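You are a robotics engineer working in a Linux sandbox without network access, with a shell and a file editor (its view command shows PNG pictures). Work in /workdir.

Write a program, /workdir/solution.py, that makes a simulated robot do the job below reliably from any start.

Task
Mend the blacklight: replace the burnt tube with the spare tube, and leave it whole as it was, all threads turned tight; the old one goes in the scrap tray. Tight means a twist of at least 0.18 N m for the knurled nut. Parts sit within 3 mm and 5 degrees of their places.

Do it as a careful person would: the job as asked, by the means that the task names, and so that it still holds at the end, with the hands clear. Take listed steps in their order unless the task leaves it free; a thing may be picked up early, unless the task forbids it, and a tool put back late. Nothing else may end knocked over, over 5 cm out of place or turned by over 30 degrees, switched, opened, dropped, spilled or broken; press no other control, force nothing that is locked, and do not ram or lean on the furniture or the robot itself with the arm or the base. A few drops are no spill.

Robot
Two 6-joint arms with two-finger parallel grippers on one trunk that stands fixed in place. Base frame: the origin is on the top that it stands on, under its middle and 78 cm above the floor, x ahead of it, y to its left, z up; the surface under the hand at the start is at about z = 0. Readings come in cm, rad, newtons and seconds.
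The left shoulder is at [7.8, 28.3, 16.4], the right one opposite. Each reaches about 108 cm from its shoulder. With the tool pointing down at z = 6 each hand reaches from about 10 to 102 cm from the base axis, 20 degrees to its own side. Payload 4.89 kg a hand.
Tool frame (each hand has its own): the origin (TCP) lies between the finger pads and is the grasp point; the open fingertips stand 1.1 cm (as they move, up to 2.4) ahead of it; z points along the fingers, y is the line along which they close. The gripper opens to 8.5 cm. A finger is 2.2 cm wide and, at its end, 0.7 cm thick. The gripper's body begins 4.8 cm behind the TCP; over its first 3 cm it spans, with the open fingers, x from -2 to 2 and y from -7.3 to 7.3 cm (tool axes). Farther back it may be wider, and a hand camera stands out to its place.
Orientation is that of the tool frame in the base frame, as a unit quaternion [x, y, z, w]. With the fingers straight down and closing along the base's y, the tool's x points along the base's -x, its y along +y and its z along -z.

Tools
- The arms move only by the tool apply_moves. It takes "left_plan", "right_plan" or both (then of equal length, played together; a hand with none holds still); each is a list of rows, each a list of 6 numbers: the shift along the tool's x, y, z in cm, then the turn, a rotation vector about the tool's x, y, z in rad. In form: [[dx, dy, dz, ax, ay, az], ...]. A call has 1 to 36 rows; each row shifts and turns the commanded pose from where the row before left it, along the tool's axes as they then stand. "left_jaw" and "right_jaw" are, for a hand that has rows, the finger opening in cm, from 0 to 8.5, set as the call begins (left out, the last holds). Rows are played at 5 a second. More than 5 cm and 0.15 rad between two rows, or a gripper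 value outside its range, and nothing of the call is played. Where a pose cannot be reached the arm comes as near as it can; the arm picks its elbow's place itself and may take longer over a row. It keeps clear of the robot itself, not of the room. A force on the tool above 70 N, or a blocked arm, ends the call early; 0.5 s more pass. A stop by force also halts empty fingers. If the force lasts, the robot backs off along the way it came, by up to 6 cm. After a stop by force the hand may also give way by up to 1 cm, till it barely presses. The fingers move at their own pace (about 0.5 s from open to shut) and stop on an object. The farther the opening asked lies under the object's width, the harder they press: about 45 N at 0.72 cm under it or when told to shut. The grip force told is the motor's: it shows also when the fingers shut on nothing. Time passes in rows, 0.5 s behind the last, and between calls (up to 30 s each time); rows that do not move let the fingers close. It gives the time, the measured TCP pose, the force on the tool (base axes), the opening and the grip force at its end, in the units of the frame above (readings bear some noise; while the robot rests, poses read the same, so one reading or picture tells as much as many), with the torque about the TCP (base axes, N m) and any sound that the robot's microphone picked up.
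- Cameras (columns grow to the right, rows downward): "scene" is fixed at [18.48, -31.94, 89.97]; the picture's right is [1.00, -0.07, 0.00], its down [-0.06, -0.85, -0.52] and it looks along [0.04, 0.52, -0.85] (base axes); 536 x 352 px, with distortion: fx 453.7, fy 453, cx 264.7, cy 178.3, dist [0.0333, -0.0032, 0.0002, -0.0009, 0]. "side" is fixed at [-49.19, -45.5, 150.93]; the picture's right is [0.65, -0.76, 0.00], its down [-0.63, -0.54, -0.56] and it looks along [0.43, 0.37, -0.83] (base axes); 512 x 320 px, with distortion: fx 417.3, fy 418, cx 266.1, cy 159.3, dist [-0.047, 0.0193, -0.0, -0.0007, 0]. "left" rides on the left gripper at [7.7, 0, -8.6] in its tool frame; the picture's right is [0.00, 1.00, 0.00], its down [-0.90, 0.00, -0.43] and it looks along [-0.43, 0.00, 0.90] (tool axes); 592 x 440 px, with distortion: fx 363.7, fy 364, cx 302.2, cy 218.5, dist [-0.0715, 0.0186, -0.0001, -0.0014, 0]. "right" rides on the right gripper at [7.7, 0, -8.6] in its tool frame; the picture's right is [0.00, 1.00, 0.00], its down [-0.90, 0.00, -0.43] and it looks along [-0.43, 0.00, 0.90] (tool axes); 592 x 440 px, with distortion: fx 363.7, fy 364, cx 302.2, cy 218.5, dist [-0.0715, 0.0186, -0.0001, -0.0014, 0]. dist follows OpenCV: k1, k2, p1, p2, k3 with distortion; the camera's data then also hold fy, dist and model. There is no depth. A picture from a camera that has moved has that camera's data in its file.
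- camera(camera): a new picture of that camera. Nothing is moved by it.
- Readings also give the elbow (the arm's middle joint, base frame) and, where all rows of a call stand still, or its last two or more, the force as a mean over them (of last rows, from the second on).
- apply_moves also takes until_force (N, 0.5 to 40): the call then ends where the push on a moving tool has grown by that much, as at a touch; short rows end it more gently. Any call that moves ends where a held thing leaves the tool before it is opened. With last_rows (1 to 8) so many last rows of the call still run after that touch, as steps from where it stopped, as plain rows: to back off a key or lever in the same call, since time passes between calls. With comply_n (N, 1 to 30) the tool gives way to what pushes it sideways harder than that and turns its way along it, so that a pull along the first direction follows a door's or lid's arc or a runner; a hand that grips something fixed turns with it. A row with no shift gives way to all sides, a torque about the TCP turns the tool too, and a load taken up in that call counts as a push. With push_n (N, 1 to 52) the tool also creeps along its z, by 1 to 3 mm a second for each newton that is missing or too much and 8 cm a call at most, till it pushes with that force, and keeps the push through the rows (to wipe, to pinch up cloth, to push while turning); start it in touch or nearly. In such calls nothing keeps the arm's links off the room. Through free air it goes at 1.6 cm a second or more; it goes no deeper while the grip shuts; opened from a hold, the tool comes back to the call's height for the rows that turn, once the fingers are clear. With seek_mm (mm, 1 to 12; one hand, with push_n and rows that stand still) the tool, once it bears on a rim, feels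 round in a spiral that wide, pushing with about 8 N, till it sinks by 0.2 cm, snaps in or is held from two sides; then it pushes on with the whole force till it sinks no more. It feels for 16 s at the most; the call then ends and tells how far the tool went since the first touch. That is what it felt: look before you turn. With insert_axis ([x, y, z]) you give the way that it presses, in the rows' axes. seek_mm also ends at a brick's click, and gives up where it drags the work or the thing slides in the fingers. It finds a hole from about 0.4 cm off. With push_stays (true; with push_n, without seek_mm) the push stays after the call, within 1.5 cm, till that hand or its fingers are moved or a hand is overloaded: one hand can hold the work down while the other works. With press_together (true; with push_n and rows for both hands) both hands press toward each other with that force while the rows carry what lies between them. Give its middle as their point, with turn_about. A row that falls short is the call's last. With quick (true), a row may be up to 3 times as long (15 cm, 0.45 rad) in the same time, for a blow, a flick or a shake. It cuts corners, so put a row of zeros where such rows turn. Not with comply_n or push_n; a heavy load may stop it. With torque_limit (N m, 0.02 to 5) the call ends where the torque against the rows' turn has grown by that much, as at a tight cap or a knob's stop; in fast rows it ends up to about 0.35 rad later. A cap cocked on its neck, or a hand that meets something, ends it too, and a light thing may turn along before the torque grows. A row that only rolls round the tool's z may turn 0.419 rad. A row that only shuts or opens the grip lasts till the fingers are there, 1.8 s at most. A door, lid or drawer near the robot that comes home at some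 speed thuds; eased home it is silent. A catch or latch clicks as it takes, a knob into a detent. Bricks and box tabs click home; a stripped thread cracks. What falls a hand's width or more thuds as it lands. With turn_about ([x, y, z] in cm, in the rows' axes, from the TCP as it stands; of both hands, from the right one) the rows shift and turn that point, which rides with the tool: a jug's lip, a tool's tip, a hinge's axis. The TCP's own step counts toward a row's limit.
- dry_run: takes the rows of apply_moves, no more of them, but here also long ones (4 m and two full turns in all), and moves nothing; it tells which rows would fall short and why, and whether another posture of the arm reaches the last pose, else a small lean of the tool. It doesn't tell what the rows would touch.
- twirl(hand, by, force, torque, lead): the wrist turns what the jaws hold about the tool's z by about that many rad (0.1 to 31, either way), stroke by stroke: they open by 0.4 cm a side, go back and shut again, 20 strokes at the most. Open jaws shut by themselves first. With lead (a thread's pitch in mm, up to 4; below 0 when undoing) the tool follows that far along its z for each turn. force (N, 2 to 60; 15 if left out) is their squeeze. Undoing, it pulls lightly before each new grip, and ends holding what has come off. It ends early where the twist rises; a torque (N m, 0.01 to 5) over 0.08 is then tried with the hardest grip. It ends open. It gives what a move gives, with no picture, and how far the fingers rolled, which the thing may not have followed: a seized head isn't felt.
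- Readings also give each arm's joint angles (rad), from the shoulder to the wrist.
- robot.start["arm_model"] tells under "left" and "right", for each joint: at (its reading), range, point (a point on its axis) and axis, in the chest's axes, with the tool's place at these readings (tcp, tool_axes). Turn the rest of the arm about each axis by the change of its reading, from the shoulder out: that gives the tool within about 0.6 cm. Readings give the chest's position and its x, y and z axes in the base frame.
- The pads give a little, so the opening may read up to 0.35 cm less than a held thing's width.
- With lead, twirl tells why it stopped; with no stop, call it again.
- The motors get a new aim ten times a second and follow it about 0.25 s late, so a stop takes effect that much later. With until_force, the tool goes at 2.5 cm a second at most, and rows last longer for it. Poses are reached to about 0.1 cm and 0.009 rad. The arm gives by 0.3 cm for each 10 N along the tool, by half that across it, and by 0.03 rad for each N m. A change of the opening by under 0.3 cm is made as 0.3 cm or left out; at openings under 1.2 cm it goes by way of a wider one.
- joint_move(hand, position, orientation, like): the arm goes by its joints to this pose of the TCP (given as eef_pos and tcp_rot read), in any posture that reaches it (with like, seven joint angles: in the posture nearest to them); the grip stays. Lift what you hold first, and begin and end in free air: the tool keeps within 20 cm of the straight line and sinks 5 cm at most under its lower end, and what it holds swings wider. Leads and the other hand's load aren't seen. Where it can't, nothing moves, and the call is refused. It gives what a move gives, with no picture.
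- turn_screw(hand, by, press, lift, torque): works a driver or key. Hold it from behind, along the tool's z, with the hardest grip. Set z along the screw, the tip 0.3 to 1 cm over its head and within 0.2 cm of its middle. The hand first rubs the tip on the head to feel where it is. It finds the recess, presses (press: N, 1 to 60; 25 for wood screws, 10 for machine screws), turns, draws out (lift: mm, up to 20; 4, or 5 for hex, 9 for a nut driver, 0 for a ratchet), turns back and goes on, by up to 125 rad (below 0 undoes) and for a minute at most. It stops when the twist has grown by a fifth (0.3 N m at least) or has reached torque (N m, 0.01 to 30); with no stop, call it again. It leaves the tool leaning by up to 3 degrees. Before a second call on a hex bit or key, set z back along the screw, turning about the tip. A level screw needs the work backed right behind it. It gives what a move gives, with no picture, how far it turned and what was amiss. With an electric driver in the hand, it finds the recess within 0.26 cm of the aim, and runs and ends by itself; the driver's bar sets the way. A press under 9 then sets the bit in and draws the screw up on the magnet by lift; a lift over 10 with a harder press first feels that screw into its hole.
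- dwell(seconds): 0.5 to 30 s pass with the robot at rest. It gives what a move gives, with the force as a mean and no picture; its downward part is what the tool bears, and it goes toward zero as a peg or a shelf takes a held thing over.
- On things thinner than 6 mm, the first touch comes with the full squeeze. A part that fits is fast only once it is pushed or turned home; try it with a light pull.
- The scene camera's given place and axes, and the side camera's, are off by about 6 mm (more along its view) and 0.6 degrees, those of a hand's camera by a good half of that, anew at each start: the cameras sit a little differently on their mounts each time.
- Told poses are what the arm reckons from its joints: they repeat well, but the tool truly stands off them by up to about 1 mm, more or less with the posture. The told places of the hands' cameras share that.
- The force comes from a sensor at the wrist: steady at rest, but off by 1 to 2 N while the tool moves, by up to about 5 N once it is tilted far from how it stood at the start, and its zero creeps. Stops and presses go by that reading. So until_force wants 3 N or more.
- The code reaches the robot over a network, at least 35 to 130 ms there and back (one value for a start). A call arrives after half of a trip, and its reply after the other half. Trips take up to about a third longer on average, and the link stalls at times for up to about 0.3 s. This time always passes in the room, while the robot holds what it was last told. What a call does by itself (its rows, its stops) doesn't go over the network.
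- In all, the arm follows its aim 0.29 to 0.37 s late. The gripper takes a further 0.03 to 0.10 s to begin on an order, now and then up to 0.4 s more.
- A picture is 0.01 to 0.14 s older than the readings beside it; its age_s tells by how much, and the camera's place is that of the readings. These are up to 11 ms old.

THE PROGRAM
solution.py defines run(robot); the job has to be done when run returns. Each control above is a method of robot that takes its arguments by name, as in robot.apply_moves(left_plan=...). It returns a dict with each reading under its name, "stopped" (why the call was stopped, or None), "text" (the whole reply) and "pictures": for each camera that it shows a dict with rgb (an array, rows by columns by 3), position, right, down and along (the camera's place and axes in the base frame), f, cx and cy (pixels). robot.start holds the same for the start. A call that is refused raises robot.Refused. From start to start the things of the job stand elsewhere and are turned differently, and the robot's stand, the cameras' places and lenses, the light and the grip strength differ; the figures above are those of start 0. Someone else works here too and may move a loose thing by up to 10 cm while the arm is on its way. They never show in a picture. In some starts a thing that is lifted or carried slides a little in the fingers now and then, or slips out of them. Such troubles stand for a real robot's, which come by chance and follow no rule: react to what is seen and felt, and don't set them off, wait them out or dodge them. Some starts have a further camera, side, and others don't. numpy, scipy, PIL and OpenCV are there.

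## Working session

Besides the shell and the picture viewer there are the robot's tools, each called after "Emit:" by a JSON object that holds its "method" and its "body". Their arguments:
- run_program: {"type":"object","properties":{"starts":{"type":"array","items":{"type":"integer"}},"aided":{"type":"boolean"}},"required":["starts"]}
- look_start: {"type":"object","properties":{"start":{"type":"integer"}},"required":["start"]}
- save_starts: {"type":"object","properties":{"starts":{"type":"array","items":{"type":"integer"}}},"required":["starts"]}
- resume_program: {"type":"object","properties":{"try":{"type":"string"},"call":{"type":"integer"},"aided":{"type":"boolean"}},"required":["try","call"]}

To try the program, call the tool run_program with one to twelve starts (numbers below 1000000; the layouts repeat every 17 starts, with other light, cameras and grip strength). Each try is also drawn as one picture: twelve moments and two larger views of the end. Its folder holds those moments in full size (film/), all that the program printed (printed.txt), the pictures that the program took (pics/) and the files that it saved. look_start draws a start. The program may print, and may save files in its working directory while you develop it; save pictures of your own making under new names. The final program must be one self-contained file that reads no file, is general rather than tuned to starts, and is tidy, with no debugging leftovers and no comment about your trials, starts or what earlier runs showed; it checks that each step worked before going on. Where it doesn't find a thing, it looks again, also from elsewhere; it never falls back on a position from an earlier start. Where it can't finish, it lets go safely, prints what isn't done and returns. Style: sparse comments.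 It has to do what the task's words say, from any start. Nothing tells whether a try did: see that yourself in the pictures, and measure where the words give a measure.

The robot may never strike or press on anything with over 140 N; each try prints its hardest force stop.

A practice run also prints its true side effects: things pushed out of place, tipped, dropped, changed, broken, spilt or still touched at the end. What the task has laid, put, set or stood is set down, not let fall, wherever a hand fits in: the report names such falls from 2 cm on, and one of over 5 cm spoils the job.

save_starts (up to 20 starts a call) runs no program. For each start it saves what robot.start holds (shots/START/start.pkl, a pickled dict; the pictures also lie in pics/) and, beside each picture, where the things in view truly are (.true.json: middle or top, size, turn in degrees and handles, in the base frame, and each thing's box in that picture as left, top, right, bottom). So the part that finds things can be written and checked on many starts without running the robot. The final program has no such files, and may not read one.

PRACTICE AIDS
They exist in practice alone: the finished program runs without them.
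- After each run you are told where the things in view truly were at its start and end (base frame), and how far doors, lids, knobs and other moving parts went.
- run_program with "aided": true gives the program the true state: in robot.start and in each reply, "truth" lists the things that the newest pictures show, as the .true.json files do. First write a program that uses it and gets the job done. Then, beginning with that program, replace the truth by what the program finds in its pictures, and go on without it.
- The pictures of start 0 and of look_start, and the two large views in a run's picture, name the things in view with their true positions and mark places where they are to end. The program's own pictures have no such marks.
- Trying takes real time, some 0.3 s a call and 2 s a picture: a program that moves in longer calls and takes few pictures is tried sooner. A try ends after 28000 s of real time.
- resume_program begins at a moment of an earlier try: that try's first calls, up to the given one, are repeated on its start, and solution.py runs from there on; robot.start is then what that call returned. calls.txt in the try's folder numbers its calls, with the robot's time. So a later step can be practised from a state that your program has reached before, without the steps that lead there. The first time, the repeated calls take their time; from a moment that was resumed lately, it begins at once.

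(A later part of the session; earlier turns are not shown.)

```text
truly, at the start (base frame, cm): tube guard middle [18.0, -10.0, 5.0], turned -90.0 degrees; filter pane middle [18.0, -10.0, 5.8], turned -90.0 degrees; lamp bezel middle [18.0, -10.0, 6.7], turned -90.0 degrees; spare tube middle [22.5, 19.1, 1.1], turned 7.0 degrees; knurled nut middle [18.0, -1.0, 7.9], turned -90.0 degrees; knurled nut middle [18.0, -19.0, 7.9], turned -90.0 degrees; leaflet middle [42.6, -13.2, 13.3], turned -87.0 degrees; scrap tray middle [25.0, -39.0, 1.3], turned -90.0 degrees; blacklight housing middle [18.0, -10.0, 3.9], turned -90.0 degrees
truly, at the end (base frame, cm): tube guard middle [18.0, -10.1, 5.0], turned -90.0 degrees; filter pane middle [18.0, -10.1, 5.8], turned -90.0 degrees; lamp bezel middle [18.0, -10.1, 6.7], turned -90.0 degrees; spare tube middle [18.0, -10.1, 3.2], turned 90.0 degrees; knurled nut middle [18.0, -1.1, 7.9], turned 59.0 degrees; knurled nut middle [18.0, -19.1, 7.9], turned -29.0 degrees; burnt tube middle [25.7, -38.0, 1.2], turned -90.0 degrees; blacklight housing middle [18.0, -10.1, 3.9], turned -90.0 degrees; leaflet middle [42.6, -13.2, 13.3], turned -87.0 degrees; scrap tray middle [25.6, -39.0, 1.3], turned -90.0 degrees; tube cradle middle [14.4, 20.5, 1.1], turned -84.0 degrees
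8.2],149,0 lamp=[ 18.  -10.1],-90 q7=2.906 t=460.9 p=[ 18.03 -18.99  10.06] e=[-0.03  0.02 -0.05] F=[-1.1 -0.7  0.4] Tz=0.06 o=2.52 g=17.7 
in nut=[ 18.  -19.1   8.1],179,0 lamp=[ 18.  -10.1],-90 q7=2.904 t=468.8 p=[ 18.08 -18.99   9.95] e=[ 0.02  0.02 -0.05] F=[-3.   2.1  1.1] Tz=0.04 o=2.52 g=17.9 
in nut=[ 18.  -19.1   8.1],-151,0 lamp=[ 18.  -10.1],-90 q7=2.908 t=476.7 p=[ 18.04 -19.     9.83] e=[-0.03  0.01 -0.06] F=[-1.1 -1.5  3.4] Tz=0.05 o=2.52 g=17.3 
in nut=[ 18.  -19.1   8. ],-122,0 lamp=[ 18.  -10.1],-90 q7=2.902 t=484.7 p=[ 18.03 -19.     9.65] e=[-0.03  0.01 -0.1 ] F=[-1.1 -0.3  0.7] Tz=0.04 o=2.52 g=17.8 
in nut=[ 18.  -19.1   7.9],-28,0 lamp=[ 18.  -10.1],-90 q7=1.923 t=492.4 p=[ 17.96 -19.09   9.51] e=[-0.1  -0.09 -0.14] F=[-1.2 -0.2  0.2] Tz=-0.05 o=2.56 g=18.9 stopped in row 15 (right hand): the torque grew by the amount asked; the commanded pose is now the measured on
tight nut=[ 18.  -19.1   7.9],-28,0 lamp=[ 18.  -10.1],-90 q7=-0.038 t=497.1 p=[ 17.93 -19.09   9.51] e=[-0.07 -0.04 -0.07] F=[-0.84 -0.54  0.12] Tz=0.15 o=2.6 g=17.6 
tight nut=[ 18.  -19.1   7.9],-28,0 lamp=[ 18.  -10.1],-90 q7=0.016 t=498.4 p=[ 17.93 -19.09   9.51] e=[-0.06 -0.04 -0.05] F=[-0.94 -0.68  0.18] Tz=0.14 o=2.6 g=17.7 
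tight nut=[ 18.  -19.1   7.9],-28,0 lamp=[ 18.  -10.1],-90 q7=0.065 t=499.6 p=[ 17.93 -19.09   9.51] e=[-0.04 -0.03 -0.04] F=[-0.77 -0.41  0.37] Tz=0.12 o=2.56 g=17.0 
tight nut=[ 18.  -19.1   7.9],-28,0 lamp=[ 18.  -10.1],-90 q7=0.115 t=500.9 p=[ 17.93 -19.09   9.51] e=[-0.04 -0.02 -0.04] F=[-0.71 -0.59 -0.27] Tz=0.09 o=2.56 g=16.5 
tight nut=[ 18.  -19.1   7.9],-28,0 lamp=[ 18.  -10.1],-90 q7=0.168 t=502.7 p=[ 17.92 -19.09   9.51] e=[-0.04 -0.02 -0.03] F=[-1.17 -0.54 -0.18] Tz=-0.09 o=2.56 g=19.1 
tight nut=[ 18.  -19.1   7.9],-28,0 lamp=[ 18.  -10.1],-90 q7=0.213 t=504.0 p=[ 17.92 -19.09   9.51] e=[-0.03 -0.01 -0.02] F=[-1.02 -0.2   0.27] Tz=0.16 o=2.52 g=17.5 
tight nut=[ 18.  -19.1   7.9],-28,0 lamp=[ 18.  -10.1],-90 q7=0.258 t=505.2 p=[ 17.91 -19.09   9.51] e=[-0.03 -0.01 -0.02] F=[-0.68 -0.27  0.21] Tz=0.21 o=2.52 g=18.2 
tight nut=[ 18.  -19.1   7.9],-28,0 lamp=[ 18.  -10.1],-90 q7=0.309 t=506.5 p=[ 17.91 -19.09   9.51] e=[-0.03 -0.01 -0.01] F=[-0.48 -0.2   0.1 ] Tz=0.3 o=2.52 g=18.7 
tight nut=[ 18.  -19.1   7.9],-29,0 lamp=[ 18.  -10.1],-90 q7=0.36 t=507.8 p=[ 17.91 -19.09   9.51] e=[-0.02 -0.01 -0.01] F=[-0.68 -0.15  0.11] Tz=0.12 o=2.56 g=18.1 
   PLACED knurled nut (array([ 18. , -19.1,   7.9]), np.float64(-0.5061454830783556), 0)

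start 15: the program ran to its end; ended at 518 s after 349 calls; force stops 0; side effects: none; picture: runs/010_start15/film.png
truly, at the start (base frame, cm): tube guard middle [18.0, -10.0, 5.0], turned -90.0 degrees; filter pane middle [18.0, -10.0, 5.8], turned -90.0 degrees; lamp bezel middle [18.0, -10.0, 6.7], turned -90.0 degrees; spare tube middle [10.7, 8.5, 0.8], turned 120.0 degrees; knurled nut middle [18.0, -1.0, 7.9], turned -90.0 degrees; knurled nut middle [18.0, -19.0, 7.9], turned -90.0 degrees; scrap top [25.0, -39.0, 0.4], turned -90.0 degrees; leaflet middle [42.2, -13.7, 13.3], turned -91.0 degrees; blacklight housing middle [18.0, -10.0, 3.9], turned -90.0 degrees
truly, at the end (base frame, cm): tube guard middle [18.0, -10.0, 5.0], turned -90.0 degrees; filter pane middle [18.0, -10.0, 5.8], turned -90.0 degrees; lamp bezel middle [18.0, -10.0, 6.7], turned -90.0 degrees; spare tube middle [18.0, -10.0, 3.2], turned 90.0 degrees; knurled nut middle [18.0, -1.0, 7.9], turned -123.0 degrees; knurled nut middle [17.9, -19.0, 7.9], turned -31.0 degrees; burnt tube middle [25.8, -38.0, 1.2], turned -90.0 degrees; scrap top [25.7, -39.0, 0.4], turned -90.0 degrees; blacklight housing middle [18.0, -10.0, 3.9], turned -90.0 degrees; leaflet middle [42.2, -13.7, 13.3], turned -91.0 degrees; tube cradle middle [14.4, 18.4, 1.1], turned -67.0 degrees; scrap tray middle [25.7, -39.0, 1.3], turned -90.0 degrees
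 g=18.6 
in nut=[ 18.  -19.    8.2],149,0 lamp=[ 18. -10.],-90 q7=2.901 t=463.8 p=[ 17.99 -18.96  10.06] e=[ 0.01  0.01 -0.01] F=[-0.2 -0.5  2.3] Tz=0.01 o=2.52 g=19.3 
in nut=[ 18.  -19.    8.1],179,0 lamp=[ 18. -10.],-90 q7=2.899 t=471.9 p=[ 18.   -18.97   9.93] e=[ 0.01 -0.01 -0.04] F=[-0.6 -0.7  3.4] Tz=0.01 o=2.52 g=18.4 
in nut=[ 18.  -19.    8.1],-152,0 lamp=[ 18. -10.],-90 q7=2.896 t=480.1 p=[ 18.01 -18.98   9.74] e=[ 0.02 -0.02 -0.09] F=[ 0.6  0.5 -0.3] Tz=0.01 o=2.52 g=17.5 
in nut=[ 18. -19.   8.],-122,0 lamp=[ 18. -10.],-90 q7=2.897 t=488.3 p=[ 17.96 -18.97   9.62] e=[-0.02 -0.01 -0.08] F=[ 0.4 -0.3 -0.2] Tz=0.02 o=2.52 g=18.4 
in nut=[ 18.  -19.    7.9],-30,0 lamp=[ 18. -10.],-90 q7=1.932 t=496.1 p=[ 17.96 -18.96   9.49] e=[-0.01 -0.   -0.11] F=[-1.4  1.5  0.5] Tz=0.0 o=2.56 g=19.7 stopped in row 15 (right hand): the torque grew by the amount asked; the commanded pose is now the measured on
tight nut=[ 17.9 -19.    7.9],-30,0 lamp=[ 18. -10.],-90 q7=-0.082 t=501.1 p=[ 17.98 -18.99   9.49] e=[ 0.01 -0.02 -0.05] F=[-0.68 -0.15 -0.23] Tz=0.18 o=2.56 g=18.3 
tight nut=[ 17.9 -19.    7.9],-30,0 lamp=[ 18. -10.],-90 q7=-0.031 t=502.4 p=[ 17.98 -18.99   9.49] e=[ 0.01 -0.02 -0.04] F=[ 0.27 -0.35  0.54] Tz=0.08 o=2.59 g=19.1 
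tight nut=[ 17.9 -19.    7.9],-31,0 lamp=[ 18. -10.],-90 q7=0.014 t=503.8 p=[ 17.98 -18.99   9.49] e=[ 0.   -0.01 -0.03] F=[-0.52  0.02  0.28] Tz=0.09 o=2.59 g=19.3 
tight nut=[ 17.9 -19.    7.9],-31,0 lamp=[ 18. -10.],-90 q7=0.068 t=505.1 p=[ 17.98 -18.99   9.48] e=[ 0.   -0.01 -0.03] F=[-0.49 -0.24  0.4 ] Tz=0.09 o=2.59 g=19.6 
tight nut=[ 17.9 -19.    7.9],-31,0 lamp=[ 18. -10.],-90 q7=0.115 t=506.5 p=[ 17.97 -18.99   9.48] e=[-0.01 -0.01 -0.03] F=[-0.55  0.   -0.21] Tz=0.01 o=2.56 g=19.1 
tight nut=[ 17.9 -19.    7.9],-31,0 lamp=[ 18. -10.],-90 q7=0.169 t=507.9 p=[ 17.97 -18.99   9.48] e=[-0.   -0.01 -0.02] F=[-0.51  0.44 -0.32] Tz=0.03 o=2.56 g=18.2 
tight nut=[ 17.9 -19.    7.9],-31,0 lamp=[ 18. -10.],-90 q7=0.222 t=509.2 p=[ 17.97 -19.     9.48] e=[-0.   -0.01 -0.02] F=[-0.9  -0.12  0.3 ] Tz=0.0 o=2.56 g=18.0 
tight nut=[ 17.9 -19.    7.9],-31,0 lamp=[ 18. -10.],-90 q7=0.264 t=510.6 p=[ 17.97 -19.     9.49] e=[-0.   -0.01 -0.01] F=[-0.29 -0.51  0.24] Tz=0.0 o=2.52 g=17.2 
tight nut=[ 17.9 -19.    7.9],-31,0 lamp=[ 18. -10.],-90 q7=0.316 t=512.0 p=[ 17.97 -19.     9.49] e=[-0.   -0.01 -0.01] F=[-0.7  -0.09 -0.1 ] Tz=0.11 o=2.52 g=16.8 
   PLACED knurled nut (array([ 17.9, -19. ,   7.9]), np.float64(-0.5410520681182421), 0)

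start 16: the program ran to its end; ended at 507 s after 336 calls; force stops 0; side effects: none; picture: runs/010_start16/film.png
truly, at the start (base frame, cm): tube guard middle [13.0, 0.0, 5.0], turned -90.0 degrees; filter pane middle [13.0, 0.0, 5.8], turned -90.0 degrees; lamp bezel middle [13.0, 0.0, 6.7], turned -90.0 degrees; spare tube middle [5.6, 19.5, 0.8], turned -3.0 degrees; knurled nut middle [13.0, 9.0, 7.9], turned -90.0 degrees; knurled nut middle [13.0, -9.0, 7.9], turned -90.0 degrees; scrap top [20.0, -29.0, 0.4], turned -90.0 degrees; leaflet middle [39.1, -3.8, 13.3], turned -86.0 degrees
truly, at the end (base frame, cm): tube guard middle [13.0, -0.1, 5.0], turned -90.0 degrees; filter pane middle [13.0, -0.1, 5.8], turned -90.0 degrees; lamp bezel middle [13.0, 0.0, 6.7], turned -90.0 degrees; spare tube middle [13.0, 0.0, 3.2], turned -90.0 degrees; knurled nut middle [13.0, 9.0, 7.9], turned -17.0 degrees; knurled nut middle [13.0, -9.0, 7.9], turned -36.0 degrees; burnt tube middle [20.7, -28.0, 1.2], turned -90.0 degrees; scrap top [20.7, -29.0, 0.4], turned -90.0 degrees; blacklight housing middle [13.0, 0.0, 3.9], turned -90.0 degrees; leaflet middle [39.1, -3.8, 13.3], turned -86.0 degrees; tube cradle middle [11.2, 27.5, 1.1], turned -59.0 degrees; scrap tray middle [20.7, -29.0, 1.3], turned -90.0 degrees
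 lamp=[13.  0.],-90 q7=2.902 t=445.4 p=[13.01 -8.93 10.24] e=[-0.03  0.02  0.04] F=[-0.7 -0.4  3.1] Tz=0.04 o=2.52 g=19.7 
in nut=[13.  -9.   8.2],142,0 lamp=[13.  0.],-90 q7=2.899 t=453.6 p=[13.01 -8.95 10.07] e=[-0.02 -0.01 -0.02] F=[-0.4 -0.3  0. ] Tz=0.04 o=2.52 g=19.6 
in nut=[13.  -9.   8.1],172,0 lamp=[13.  0.],-90 q7=2.896 t=461.7 p=[13.02 -8.92  9.95] e=[-0.    0.02 -0.04] F=[ 0.2 -0.6  3.7] Tz=0.03 o=2.52 g=18.9 
in nut=[13.  -9.   8.1],-160,0 lamp=[13.  0.],-90 q7=2.899 t=469.8 p=[13.   -8.99  9.74] e=[-0.02 -0.04 -0.11] F=[-1.6  1.  -0.5] Tz=0.03 o=2.52 g=18.7 
in nut=[13. -9.  8.],-129,0 lamp=[13.  0.],-90 q7=2.901 t=478.1 p=[12.98 -9.01  9.61] e=[-0.04 -0.05 -0.12] F=[-5.   0.6  0.6] Tz=0.04 o=2.52 g=18.0 
in nut=[13.  -9.   7.9],-36,0 lamp=[13.  0.],-90 q7=1.847 t=485.9 p=[12.99 -9.09  9.51] e=[-0.03 -0.13 -0.11] F=[-2.1  0.2  0.4] Tz=-0.21 o=2.52 g=18.3 stopped in row 15 (right hand): the torque grew by the amount asked; the commanded pose is now the measured on
tight nut=[13.  -9.   7.9],-36,0 lamp=[13.  0.],-90 q7=-0.119 t=490.8 p=[12.95 -9.06  9.5 ] e=[-0.06 -0.07 -0.1 ] F=[-4.61  1.32  0.27] Tz=0.18 o=2.56 g=19.7 
tight nut=[13.  -9.   7.9],-36,0 lamp=[13.  0.],-90 q7=-0.068 t=492.1 p=[12.96 -9.05  9.5 ] e=[-0.05 -0.06 -0.1 ] F=[-3.62  1.52 -0.13] Tz=0.17 o=2.56 g=19.3 
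tight nut=[13.  -9.   7.9],-36,0 lamp=[13.  0.],-90 q7=-0.016 t=493.4 p=[12.95 -9.05  9.5 ] e=[-0.06 -0.06 -0.1 ] F=[-4.18  2.04  0.62] Tz=0.17 o=2.6 g=20.2 
tight nut=[13.  -9.   7.9],-36,0 lamp=[13.  0.],-90 q7=0.035 t=494.8 p=[12.96 -9.04  9.5 ] e=[-0.05 -0.05 -0.1 ] F=[-3.94  1.76  0.26] Tz=0.11 o=2.6 g=20.2 
tight nut=[13.  -9.   7.9],-36,0 lamp=[13.  0.],-90 q7=0.077 t=496.1 p=[12.98 -8.99  9.5 ] e=[-0.03 -0.   -0.1 ] F=[-3.95  2.81  0.16] Tz=0.05 o=2.6 g=19.4 
tight nut=[13.  -9.   7.9],-36,0 lamp=[13.  0.],-90 q7=0.136 t=497.5 p=[12.98 -8.99  9.5 ] e=[-0.02 -0.   -0.08] F=[-0.41  0.16  0.6 ] Tz=0.09 o=2.56 g=19.1 
tight nut=[13.  -9.   7.9],-36,0 lamp=[13.  0.],-90 q7=0.182 t=498.8 p=[12.97 -9.    9.5 ] e=[-0.03 -0.01 -0.06] F=[-0.85  0.2  -0.18] Tz=0.01 o=2.56 g=18.1 
tight nut=[13.  -9.   7.9],-36,0 lamp=[13.  0.],-90 q7=0.236 t=500.2 p=[12.98 -9.    9.5 ] e=[-0.01 -0.01 -0.05] F=[ 0.7   0.43 -0.3 ] Tz=0.1 o=2.52 g=17.1 
tight nut=[13.  -9.   7.9],-36,0 lamp=[13.  0.],-90 q7=0.279 t=501.5 p=[12.97 -9.    9.5 ] e=[-0.02 -0.01 -0.04] F=[-0.76  0.35  0.03] Tz=0.17 o=2.48 g=17.6 
   PLACED knurled nut (array([13. , -9. ,  7.9]), np.float64(-0.6283185307179586), 0)
```

```bash
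cd /workdir; ls; ls src runs; cat src/a_motion.py
```

```text
__pycache__
lg
m1.py
mont.py
pics
runs
shots
showtruth.py
solution.py
src
start0
v
xlib.py
runs:
002_start3
003_start3
004_start3
005_start1
005_start3
006_start1
007_start1
008_start1
009_start1
010_start0
010_start10
010_start13
010_start15
010_start16
010_start2
010_start4
010_start5
010_start6
010_start7
010_start8
010_start9

src:
a_motion.py
aided.py
import cv2
import numpy as np
from scipy.spatial.transform import Rotation

PI = np.pi
UP = np.array([0.0, 0.0, 1.0])


class Trouble(Exception):
    """A step of the job could not be done."""


# ---------------------------------------------------------------- geometry

def wrap(angle):
    return (angle + PI) % (2 * PI) - PI


def turn(vector):
    return Rotation.from_rotvec(vector).as_matrix()


def rotvec(matrix):
    return Rotation.from_matrix(matrix).as_rotvec()


def norm(vector):
    return float(np.linalg.norm(vector))


def ray(yaw):
    return np.array([np.cos(yaw), np.sin(yaw), 0.0])


def frame(position=(0, 0, 0), axes=np.eye(3)):
    pose = np.eye(4)
    pose[:3, :3], pose[:3, 3] = axes, position
    return pose


def flat(x, y, z, yaw):
    return frame([x, y, z], turn([0, 0, yaw]))


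def down(x, y, z, yaw):
    """Tool pose with the fingers down and the camera on the side that yaw points to."""
    return frame([x, y, z], turn([0, 0, yaw]) @ np.diag([1.0, -1.0, -1.0]))


def yaw_of(pose):
    return float(np.arctan2(pose[1, 0], pose[0, 0]))


def shifted(pose, shift):
    return frame(pose[:3, 3] + shift, pose[:3, :3])


def at_height(pose, z):
    return shifted(pose, UP * (z - pose[2, 3]))


def carry(pose, points):
    return np.asarray(points, float) @ pose[:3, :3].T + pose[:3, 3]


def inverse(pose):
    return np.linalg.inv(pose)


def fingertip(opening):
    """How far the fingertips stand ahead of the TCP."""
    return float(np.sqrt(5.7 ** 2 - (opening / 2 - 0.5) ** 2) - 3.22)


# ---------------------------------------------------------------- arms

ROW_CM, ROW_RAD, ROLL_RAD, ROLL_MAX = 4.8, 0.145, 0.416, 2.9
UPPER_ARM, FOREARM, WRIST_LINK, TOOL_LENGTH, SIDE_OFFSET = 42.5, 39.2, 10.0, 24.2, 13.4
STILL = [0.0] * 6


def row_between(a, b):
    step = inverse(a) @ b
    return [float(v) for v in (*step[:3, 3], *rotvec(step[:3, :3]))]


class Arm:
    """Moves one arm through poses of the base frame; aim is the pose last commanded."""

    def __init__(self, robot, name):
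        self.robot, self.name = robot, name
        self.side = 1 if name == "right" else -1
        axis = robot.start["arm_model"][name]["point"][0]
        self.base = np.add(robot.start["chest position"], axis)
        self.reply = robot.start
        self.aim = self.pose

    def reading(self, key):
        return self.reply[f"{self.name}_{key}"]

    @property
    def pose(self):
        return frame(self.reading("eef_pos"), Rotation.from_quat(self.reading("tcp_rot")).as_matrix())

    @property
    def opening(self):
        return self.reading("opening")

    @property
    def force(self):
        return np.array(self.reply.get(f"{self.name}_mean force", self.reading("contact_force")))

    def heard(self, sound):
        return any(line.startswith("heard") and sound in line for line in self.reply["text"].split("\n"))

    def posture(self, pose):
        """Base joint, wrist roll, and the span from shoulder to wrist, for a tool pose."""
        wrist = pose[:3, 3] - TOOL_LENGTH * pose[:3, 2] - self.base
        radius = max(np.hypot(wrist[0], wrist[1]), SIDE_OFFSET)
        heading = np.arctan2(wrist[1], wrist[0]) - self.side * np.arcsin(SIDE_OFFSET / radius)
        link = np.cross(pose[:3, 2], ray(heading + PI / 2))
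        link /= norm(link)
        roll = np.arctan2(-pose[:3, 0] @ np.cross(pose[:3, 2], link), -pose[:3, 0] @ link)
        inner = wrist - WRIST_LINK * link
        span = np.hypot(inner @ ray(heading), inner[2])
        return self.side * wrap(heading), self.side * roll, span, inner @ ray(heading)

    def within_reach(self, pose):
        _, roll, span, ahead = self.posture(pose)
        return abs(roll) < ROLL_MAX + 0.06 and 16.5 < span < UPPER_ARM + FOREARM - 2.5 and ahead > 5

    def line(self, a, b, step):
        """Poses from a to b, turning the way round that the wrist allows."""
        (base_a, roll_a, *_), (base_b, roll_b, *_) = self.posture(a), self.posture(b)
        swing = wrap(yaw_of(b) - yaw_of(a))
        needed = self.side * (wrap(base_b - base_a) - (roll_b - roll_a))
        swing += 2 * PI * round((needed - swing) / (2 * PI))
        lean = rotvec((turn(UP * swing) @ a[:3, :3]).T @ b[:3, :3])
        shift = b[:3, 3] - a[:3, 3]
        count = int(max(1, np.ceil(norm(shift) / step), np.ceil(norm(lean) / ROW_RAD)))
        poses = []
        if abs(swing) + norm(lean) > count * ROW_RAD:
            if a[2, 2] < -0.9999 and norm(lean) < 0.02:
                rest = swing - np.sign(swing) * count * (ROW_RAD - norm(lean) / count)
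                rolls = int(np.ceil(abs(rest) / ROLL_RAD))
                poses = [a @ frame(axes=turn(-UP * rest * i / rolls)) for i in range(1, rolls + 1)]
                a, swing = poses[-1], swing - rest
                lean = rotvec((turn(UP * swing) @ a[:3, :3]).T @ b[:3, :3])
            else:
                count = int(np.ceil((abs(swing) + norm(lean)) / ROW_RAD))
        for t in np.arange(1, count + 1) / count:
            poses.append(frame(a[:3, 3] + t * shift, turn(UP * swing * t) @ a[:3, :3] @ turn(lean * t)))
        return poses

    def path(self, waypoints, step=ROW_CM):
        poses = [self.aim]
        for goal in waypoints:
            poses += self.line(poses[-1], goal, step)
        return poses[1:]

    def play(self, poses, jaw=None, **options):
        """Plays the poses as rows; False if the call ended before the last one."""
        for first in range(0, len(poses), 36):
            part = [self.aim] + poses[first:first + 36]
            rows = [np.round(row_between(a, b), 6).tolist() for a, b in zip(part, part[1:])]
            call = {f"{self.name}_plan": rows, **options}
            if jaw is not None:
                call[f"{self.name}_jaw"] = float(np.clip(jaw, 0, 8.5))
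            self.reply = self.robot.apply_moves(**call)
            self.aim, pose = part[-1], self.pose
            miss = row_between(self.aim, pose)
            if self.reply["stopped"] or "out of reach" in self.reply["text"] or norm(miss[:3]) > 0.8:
                self.aim = self.nearest_on(part, pose)
                return False
            if norm(self.force) < 2.5:
                self.aim = self.aim @ frame(0.2 * np.array(miss[:3]), turn(0.2 * np.array(miss[3:])))
        return True

    @staticmethod
    def nearest_on(poses, pose):
        """Where the commanded pose lies after a call that ended early."""
        weight = np.array([1, 1, 1, 5, 5, 5])
        best, gap = pose, 0.35
        for a, b in zip(poses, poses[1:]):
            row, got = np.array(row_between(a, b)), np.array(row_between(a, pose))
            t = np.clip((row * weight) @ (got * weight) / max(norm(row * weight) ** 2, 1e-9), 0, 1)
            if norm((got - t * row) * weight) < gap:
                best, gap = a @ frame(t * row[:3], turn(t * row[3:])), norm((got - t * row) * weight)
        return best

    def go(self, *waypoints, jaw=None, step=ROW_CM, settle=1, **options):
        return self.play(self.path(waypoints, step) + [waypoints[-1]] * settle, jaw, **options)

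    def touch(self, goal, force=4.0, step=0.4):
        """A slow move that ends at a touch; True if it touched."""
        return not self.play(self.path([goal], step), until_force=force)

    def grip(self, opening):
        self.play([self.aim], opening)

    def can_go(self, *waypoints):
        if not all(self.within_reach(pose) for pose in waypoints):
            return False
        poses = [self.aim] + self.path(waypoints)
        keep = np.unique(np.linspace(0, len(poses) - 1, min(len(poses), 37)).round().astype(int))
        rows = [row_between(poses[i], poses[j]) for i, j in zip(keep, keep[1:])]
        return "fall short" not in self.robot.dry_run(**{f"{self.name}_plan": rows})["text"]

    def around_base(self, base, reach, z, roll):
        heading = self.side * base
        x, y, _ = self.base + reach * ray(heading) + SIDE_OFFSET * ray(heading + self.side * PI / 2)
        return down(x, y, z, PI + heading - self.side * roll)

    def polar(self, pose):
        base, roll, _, ahead = self.posture(pose)
        return np.array([base, ahead + WRIST_LINK, pose[2, 3], roll])

    def swing(self, *goals):
        """Moves with the fingers down along arcs round the arm's own base."""
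        start, poses = self.polar(self.aim), [self.aim]
        for goal in goals:
            count = 1 + int(norm(np.subtract(goal, start) * [8, 0.25, 0.25, 3]))
            for t in np.arange(1, count + 1) / count:
                poses += self.line(poses[-1], self.around_base(*(start + t * (goal - start))), ROW_CM)
            start = np.array(goal, float)
        return self.play(poses[1:])

    def park(self):
        """Folds the arm high up with its shoulder turned away from the work."""
        if self.aim[2, 3] < 36:
            self.go(at_height(self.aim, 36), settle=0)
        base, _, _, roll = self.polar(self.aim)
        self.swing(np.array([base, 22, 60, roll]), np.array([2.36, 22, 60, np.clip(roll + 2.36 - base, -2, 2.5)]))

    def come_to(self, pose):
        """From far or from the parking place to a pose high over the work."""
        if self.aim[2, 3] < 36:
            self.go(at_height(self.aim, 36), settle=0)
        now, goal = self.polar(self.aim), self.polar(pose)
        if now[0] > 2:
            self.swing(np.array([goal[0], 22, 60, goal[3]]), goal)
        return self.go(pose)

    def stroke(self, angle, advance=0.0, jaw=None, rate=ROLL_RAD, **options):
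        """Rolls about the tool's z, after the fingers have reached jaw."""
        count = int(np.ceil(abs(angle) / rate))
        poses = [self.aim @ frame(UP * advance * t, turn(UP * angle * t)) for t in np.arange(count + 1) / count]
        return self.play(poses if jaw is not None else poses[1:], jaw, **options)
```

```bash
cd /workdir; cat src/aided.py
```

```text
import pickle
class Job:
    def __init__(s, robot):
        s.robot=robot; s.arm=Arm(robot,'right'); s.left=Arm(robot,'left'); s.meta=[]; s.known={}
        s.note(robot.start['truth'])
    def note(s,truth):
        for t in truth:
            if 'centre' in t and t['name']!='knurled nut': s.known[t['name']]=t
    def show(s,tag,a=None):
        a=a or s.arm; r=a.reply; p=a.pose
        extra=' | '.join(l for l in r['text'].split('\n') if not l.startswith(('left','right_','chest','head','t:','right joints')))
        print(f"{tag} t={r['t']} p={p[:3,3].round(2)} e={(p[:3,3]-a.aim[:3,3]).round(2)} F={a.force} Tz={a.reading('torque')[2]} o={a.opening} g={a.reading('finger_force')} {extra[:110]}")
    def look(s,tag,a=None):
        a=a or s.arm
        r=s.robot.camera(camera=a.name); pic=r['pictures'][a.name]
        s.truth=r['truth']; s.note(s.truth)
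        s.meta.append(dict(tag=tag,hand=a.name,tool=a.pose,opening=a.opening,truth=r['truth'],pic={k:v for k,v in pic.items() if k!='rgb'},t=a.reply['t']))
        pickle.dump(s.meta,open('meta.pkl','wb'))
    def find(s,name,near):
        c=[t for t in s.truth if t['name']==name] or ([s.known[name]] if name in s.known else [])
        if not c: raise Trouble('no '+name)
        t=min(c,key=lambda t:norm(np.subtract(t['centre'],near)))
        return np.array(t['centre']),np.radians(t['yaw']),t['tilt']
    def inhand(s,name,tag,a=None):
        a=a or s.arm
        s.look(tag+' held '+name,a); c,yaw,tilt=s.find(name,a.pose[:3,3])
        l=carry(inverse(a.pose),c)
        print(f"   HELD {name} {tag} local={l.round(2)} tilt={tilt} dyaw={np.degrees(wrap(2*(yaw-yaw_of(a.pose)))/2):.0f} o={a.opening} t={a.reply['t']}")
        return l
    def pick(s,name,guess,width,dz,off,yaws,openw,a=None):
        a=a or s.arm
        c=np.array(guess,float)
        for attempt in range(4):
            c0,yaw,tilt=s.find(name,c)
            if norm(c0-c)>0.8: print('   MOVED',name,c,c0,np.degrees(yaw),tilt)
            c=c0
            opts=[]
            for lean in (0,0.15,-0.15,0.3,-0.3):
              for y in yaws(yaw):
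                g=down(*(c+off*ray(y)),y)@frame(axes=turn([lean,0,0]))@frame([0,0,-dz])
                opts.append(g)
            g=next((g for g in opts if a.can_go(at_height(a.aim,max(14,a.aim[2,3])),at_height(g,max(14,g[2,3]+7)),g)),None)
            if g is None: raise Trouble('cannot reach '+name)
            a.go(at_height(a.aim,max(14,a.aim[2,3])),at_height(g,max(14,g[2,3]+7)),jaw=openw); s.look('hover '+name,a)
            if norm(s.find(name,c)[0]-c)>0.25: continue
            a.go(shifted(g,UP*2.2)); s.look('near '+name,a)
            if norm(s.find(name,c)[0]-c)>0.25: continue
            a.touch(g,5,0.5)
            if name=='burnt tube':
                pass
            a.grip(width-0.3); s.show('grip '+name,a)
            if abs(a.opening-width)<0.25 and a.reading('finger_force')>5: return g
            a.grip(openw); a.go(at_height(a.aim,14)); s.look('missed '+name,a)
        raise Trouble('pick '+name)
    def place(s,name,goal,yaw,high,gap,openw,a=None,force=4):
        a=a or s.arm
        a.go(at_height(a.aim,max(high,a.aim[2,3]))); l=s.inhand(name,'lifted',a)
        def tool(l,z): return down(goal[0],goal[1],z,yaw)@frame(-l)
        if a.reading('finger_force')<5: print('   LOST',name); return False
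        a.go(at_height(tool(l,0),high)); l=s.inhand(name,'over',a)
        if a.reading('finger_force')<5: print('   LOST',name); return False
        a.go(at_height(tool(l,0),high),tool(l,goal[2]+gap)); l2=s.inhand(name,'low',a)
        if a.reading('finger_force')<5: print('   LOST',name); return False
        if norm(l2-l)>0.2: a.go(tool(l2,goal[2]+gap))
        a.touch(tool(l2,goal[2]-0.4),force); s.show('down '+name,a)
        if openw: s.release(name,openw,a)
        return True
    def release(s,name,openw,a=None):
        a=a or s.arm
        a.grip(openw); a.go(at_height(a.aim,max(14,a.aim[2,3]+7))); s.look('left '+name,a)
        print('   PLACED',name,s.find(name,a.pose[:3,3]-UP*10))
    def search(s,name,near):
        a=s.arm
        for z in (26,40):
            a.go(at_height(a.aim,z),down(max(near[0],20)+5,max(near[1],-15),z,0)); s.look('search '+name)
            if any(t['name']==name for t in s.truth): print('   FOUND',name,[t for t in s.truth if t['name']==name]); return
    def move(s,name,guess,width,dz,off,yaws,openw,goal,yaw,high,gap,rel=True,force=4):
        for i in range(3):
            s.pick(name,guess,width,dz,off,yaws,openw)
            if s.place(name,goal,yaw,high,gap,openw if rel else None,force=force): return
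            guess=s.arm.pose[:3,3]-UP*8; s.search(name,guess)
        raise Trouble('move '+name)
    def lamp(s):
        c,y,_=s.find('blacklight housing',[0,0,0]); return c,y
    def run(s):
        a=s.arm; N='knurled nut'
        s.left.park()
        a.come_to(down(25,0,42,0)); s.look('survey')
        nuts=sorted([np.array(t['centre']) for t in s.robot.start['truth'] if t['name']==N],key=lambda c:c[1])
        L=np.mean(nuts,0)
        for p in (down(27,L[1]-17 if L[1]>-5 else -20,40,0.0 if L[1]>-5 else -0.4),down(25,L[1]+25,40,0)):
            if a.can_go(p): a.go(p); s.look('survey')
            else: print('no survey',p[:3,3])
        a.go(down(L[0]+11,L[1],26,0)); s.look('spot')
        for dx,dy,z,yaw in ((0,0,24,0),(0,0,14,0),(0,-4,22,-PI/2),(1,0,14,PI),(4,0,24,PI),(0,4,22,PI/2+0.1)):
            p=down(L[0]+dx,L[1]+dy,z,yaw)
            if a.can_go(p): a.go(p,jaw=8.5,settle=2); s.look('calib'); s.show('calib')
            else: print('no calib',dx,dy,z,yaw)
        spots=[np.array([L[0]+9,L[1]-15,0.8]),np.array([L[0]+4,L[1]-15,0.8])]
        if L[1]<-5: spots=[np.array([L[0]+11,L[1]-14.5,0.8]),np.array([L[0]+6.5,L[1]-14.5,0.8])]
        for k,c in enumerate(nuts):
            top=a.around_base(*a.polar(down(c[0],c[1],15,0))[:3],ROLL_MAX)
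            a.go(at_height(a.aim,max(15,a.aim[2,3])),top,jaw=3.6); s.look('hover nut on lamp')
            a.go(at_height(top,9.75),step=2.5); s.look('near nut on lamp')
            if k==0:
                a.grip(2.3); a.go(shifted(a.aim,UP*0.5),step=0.1,settle=3); s.show('weigh'); print(s.lamp()); a.go(shifted(a.aim,-UP*0.5))
            for i in range(10):
                ok=a.stroke(-5.8,-0.092,2.3)
                if i==0 or not ok: s.show('undo'); s.look('undoing')
                if i>=4:
                    p=a.aim
                    if not a.touch(shifted(p,UP*0.7),3,0.2): print('   off after',i+1); break
                    s.show('pull'); a.go(p,settle=0)
                a.stroke(5.8,0,3.4)
            s.show('off')
            if not s.place(N,spots[k],-PI/2,11.5,1.0,3.6):
                s.search(N,a.pose[:3,3]); s.move(N,a.pose[:3,3]*[1,1,0],2.6,1.95,0,lambda y:[-PI/2,PI,0],3.8,spots[k],-PI/2,11.5,1.0)
        plates=(('lamp bezel',4.4,6.3,0.8),('filter pane',5.0,5.4,0.9),('tube guard',5.6,4.6,0.8))
        both=lambda y:sorted([wrap(y),wrap(y+PI)],key=lambda v:abs(wrap(v+PI/2)))
        z0=0; pile={}
        for name,w,zb,th in plates:
            C,Y=s.lamp()
            a.go(at_height(a.aim,max(14,a.aim[2,3])),down(C[0],C[1],22,0),jaw=8.5); s.look('lamp '+name)
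            pile[name]=np.array([L[0]+9.5,L[1],z0+th/2])
            s.move(name,[C[0],C[1],zb+th/2],w,fingertip(w)+0.25-th/2,2.5,both,w+1,pile[name],-PI/2,11.2,1.0)
            z0+=th
        C,Y=s.lamp()
        a.go(down(C[0],C[1],20,0),jaw=8.5); s.look('lamp open')
        a.go(down(C[0],C[1],14,Y),jaw=2.4); s.look('hover burnt')
        a.go(down(C[0],C[1],6.4,Y)); s.look('near burnt'); a.grip(1.9)
        a.touch(down(C[0],C[1],5.1,Y),5); a.grip(1.3); s.show('grip burnt')
        for i in range(12):
            a.go(shifted(a.aim,UP*0.06),settle=2); s.show('pop')
            if a.heard('pop'): break
        print(s.lamp())
        T=s.known['scrap tray']['centre']
        a.go(at_height(a.aim,11.5)); l=s.inhand('burnt tube','lifted')
        for lean in (0,0.15,0.3):
            g=down(T[0]+1,T[1]+1,1.2,-PI/2)@frame(axes=turn([lean,0,0]))@frame(-l)
            if g[0,2]>0: g=down(T[0]+1,T[1]+1,1.2,-PI/2)@frame(axes=turn([-lean,0,0]))@frame(-l)
            if a.can_go(at_height(g,11.5),g): break
        print('tray lean',lean)
        a.go(at_height(g,11.5)); s.inhand('burnt tube','over')
        a.go(shifted(g,UP)); a.touch(shifted(g,-UP*0.4)); s.show('down burnt'); s.release('burnt tube',2.6)
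        S='spare tube'
        c=np.array(s.known[S]['centre'])
        p=down(25,min(c[1],36),32,0)
        a.go(at_height(a.aim,20),p); s.look('search spare')
        try:
            s.pick(S,c,1.6,1.9,0,both,4)
        except Trouble as e:
            print('right arm:',e)
            a.park(); b=s.left
            b.come_to(down(30,30,36,PI)); s.look('left survey',b)
            s.pick(S,c,1.6,1.9,0,both,4,b)
            g=b.aim; b.go(at_height(g,12)); s.inhand(S,'lifted',b)
            b.go(down(30,L[1]+3,12,PI/2) if 0 else down(L[0]+9,L[1]+2,12,PI/2)); s.inhand(S,'over',b)
            b.touch(at_height(b.aim,4.5)); s.release(S,4,b)
            b.park(); a.come_to(down(25,L[1],36,-PI/2)); s.look('search spare')
            s.pick(S,s.known[S]['centre'],1.6,1.9,0,both,4)
        for i in range(3):
            C,Y=s.lamp()
            if s.place(S,[C[0],C[1],3.2],Y,11.5,2.2,None): break
            s.search(S,a.pose[:3,3]); s.pick(S,s.known[S]['centre'],1.6,1.9,0,both,4)
        for i in range(14):
            if a.heard('snap') or a.force[2]>25: break
            a.go(shifted(a.aim,-UP*0.07),settle=2); s.show('push')
        s.release(S,1.9)
        a.go(down(C[0],C[1],20,0),jaw=8.5); s.look('lamp new')
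        for name,w,zb,th in plates[::-1]:
            a.go(down(L[0]+11,L[1],24,0),jaw=8.5); s.look('pile '+name)
            C,Y=s.lamp()
            s.move(name,pile[name],w,fingertip(w)+0.25-th/2,2.5,both,w+1,[C[0],C[1],zb+th/2],Y,11.2,8.6-zb-th/2)
        for k in (1,0):
            C,Y=s.lamp()
            a.go(down(C[0],C[1],20,0),jaw=8.5); s.look('lamp nuts')
            C,Y=s.lamp(); stud=C+ray(Y)*(9 if k==0 else -9)
            a.go(down(spots[k][0]+3,spots[k][1]+4,24,-0.3),jaw=8.5); s.look('search nut')
            top=a.around_base(*a.polar(down(stud[0],stud[1],15,0))[:3],-ROLL_MAX)
            s.move(N,spots[k],2.6,1.9,0,lambda y:[-PI/2,PI,0],3.8,[stud[0],stud[1],8.4],yaw_of(top),11.8,0.8,False,3)
            def tr(tag):
                s.note(a.reply['truth']); s.truth=a.reply['truth']; c,y,t=s.find(N,a.pose[:3,3]); C,Y=s.lamp()
                s.show(f'{tag} nut={c},{np.degrees(y):.0f},{t} lamp={C[:2]},{np.degrees(Y):.0f} q7={a.reading("joint angles")[6]}')
            a.go(shifted(a.aim,-UP*0.06),settle=2); tr('seated')
            for i in range(9):
                ok=a.stroke(ROLL_MAX-a.polar(a.aim)[3],0.092,2.3,torque_limit=0.1 if k else 0.2); tr('in')
                if not ok: break
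                a.stroke(-5.8,0,3.4)
            if a.polar(a.aim)[3]>1.5: a.stroke(-2,0,3.4); a.grip(2.3)
            for i in range(9):
                a.play([a.aim@frame(axes=turn(UP*0.05))]*3); tr('tight')
                if abs(a.reading('torque')[2])>0.42: break
            s.release(N,3.6)
        a.go(down(C[0],C[1],24,0),jaw=8.5); s.look('end')

def run(robot):
    try: Job(robot).run()
    except Trouble as e: print('TROUBLE',e)
```

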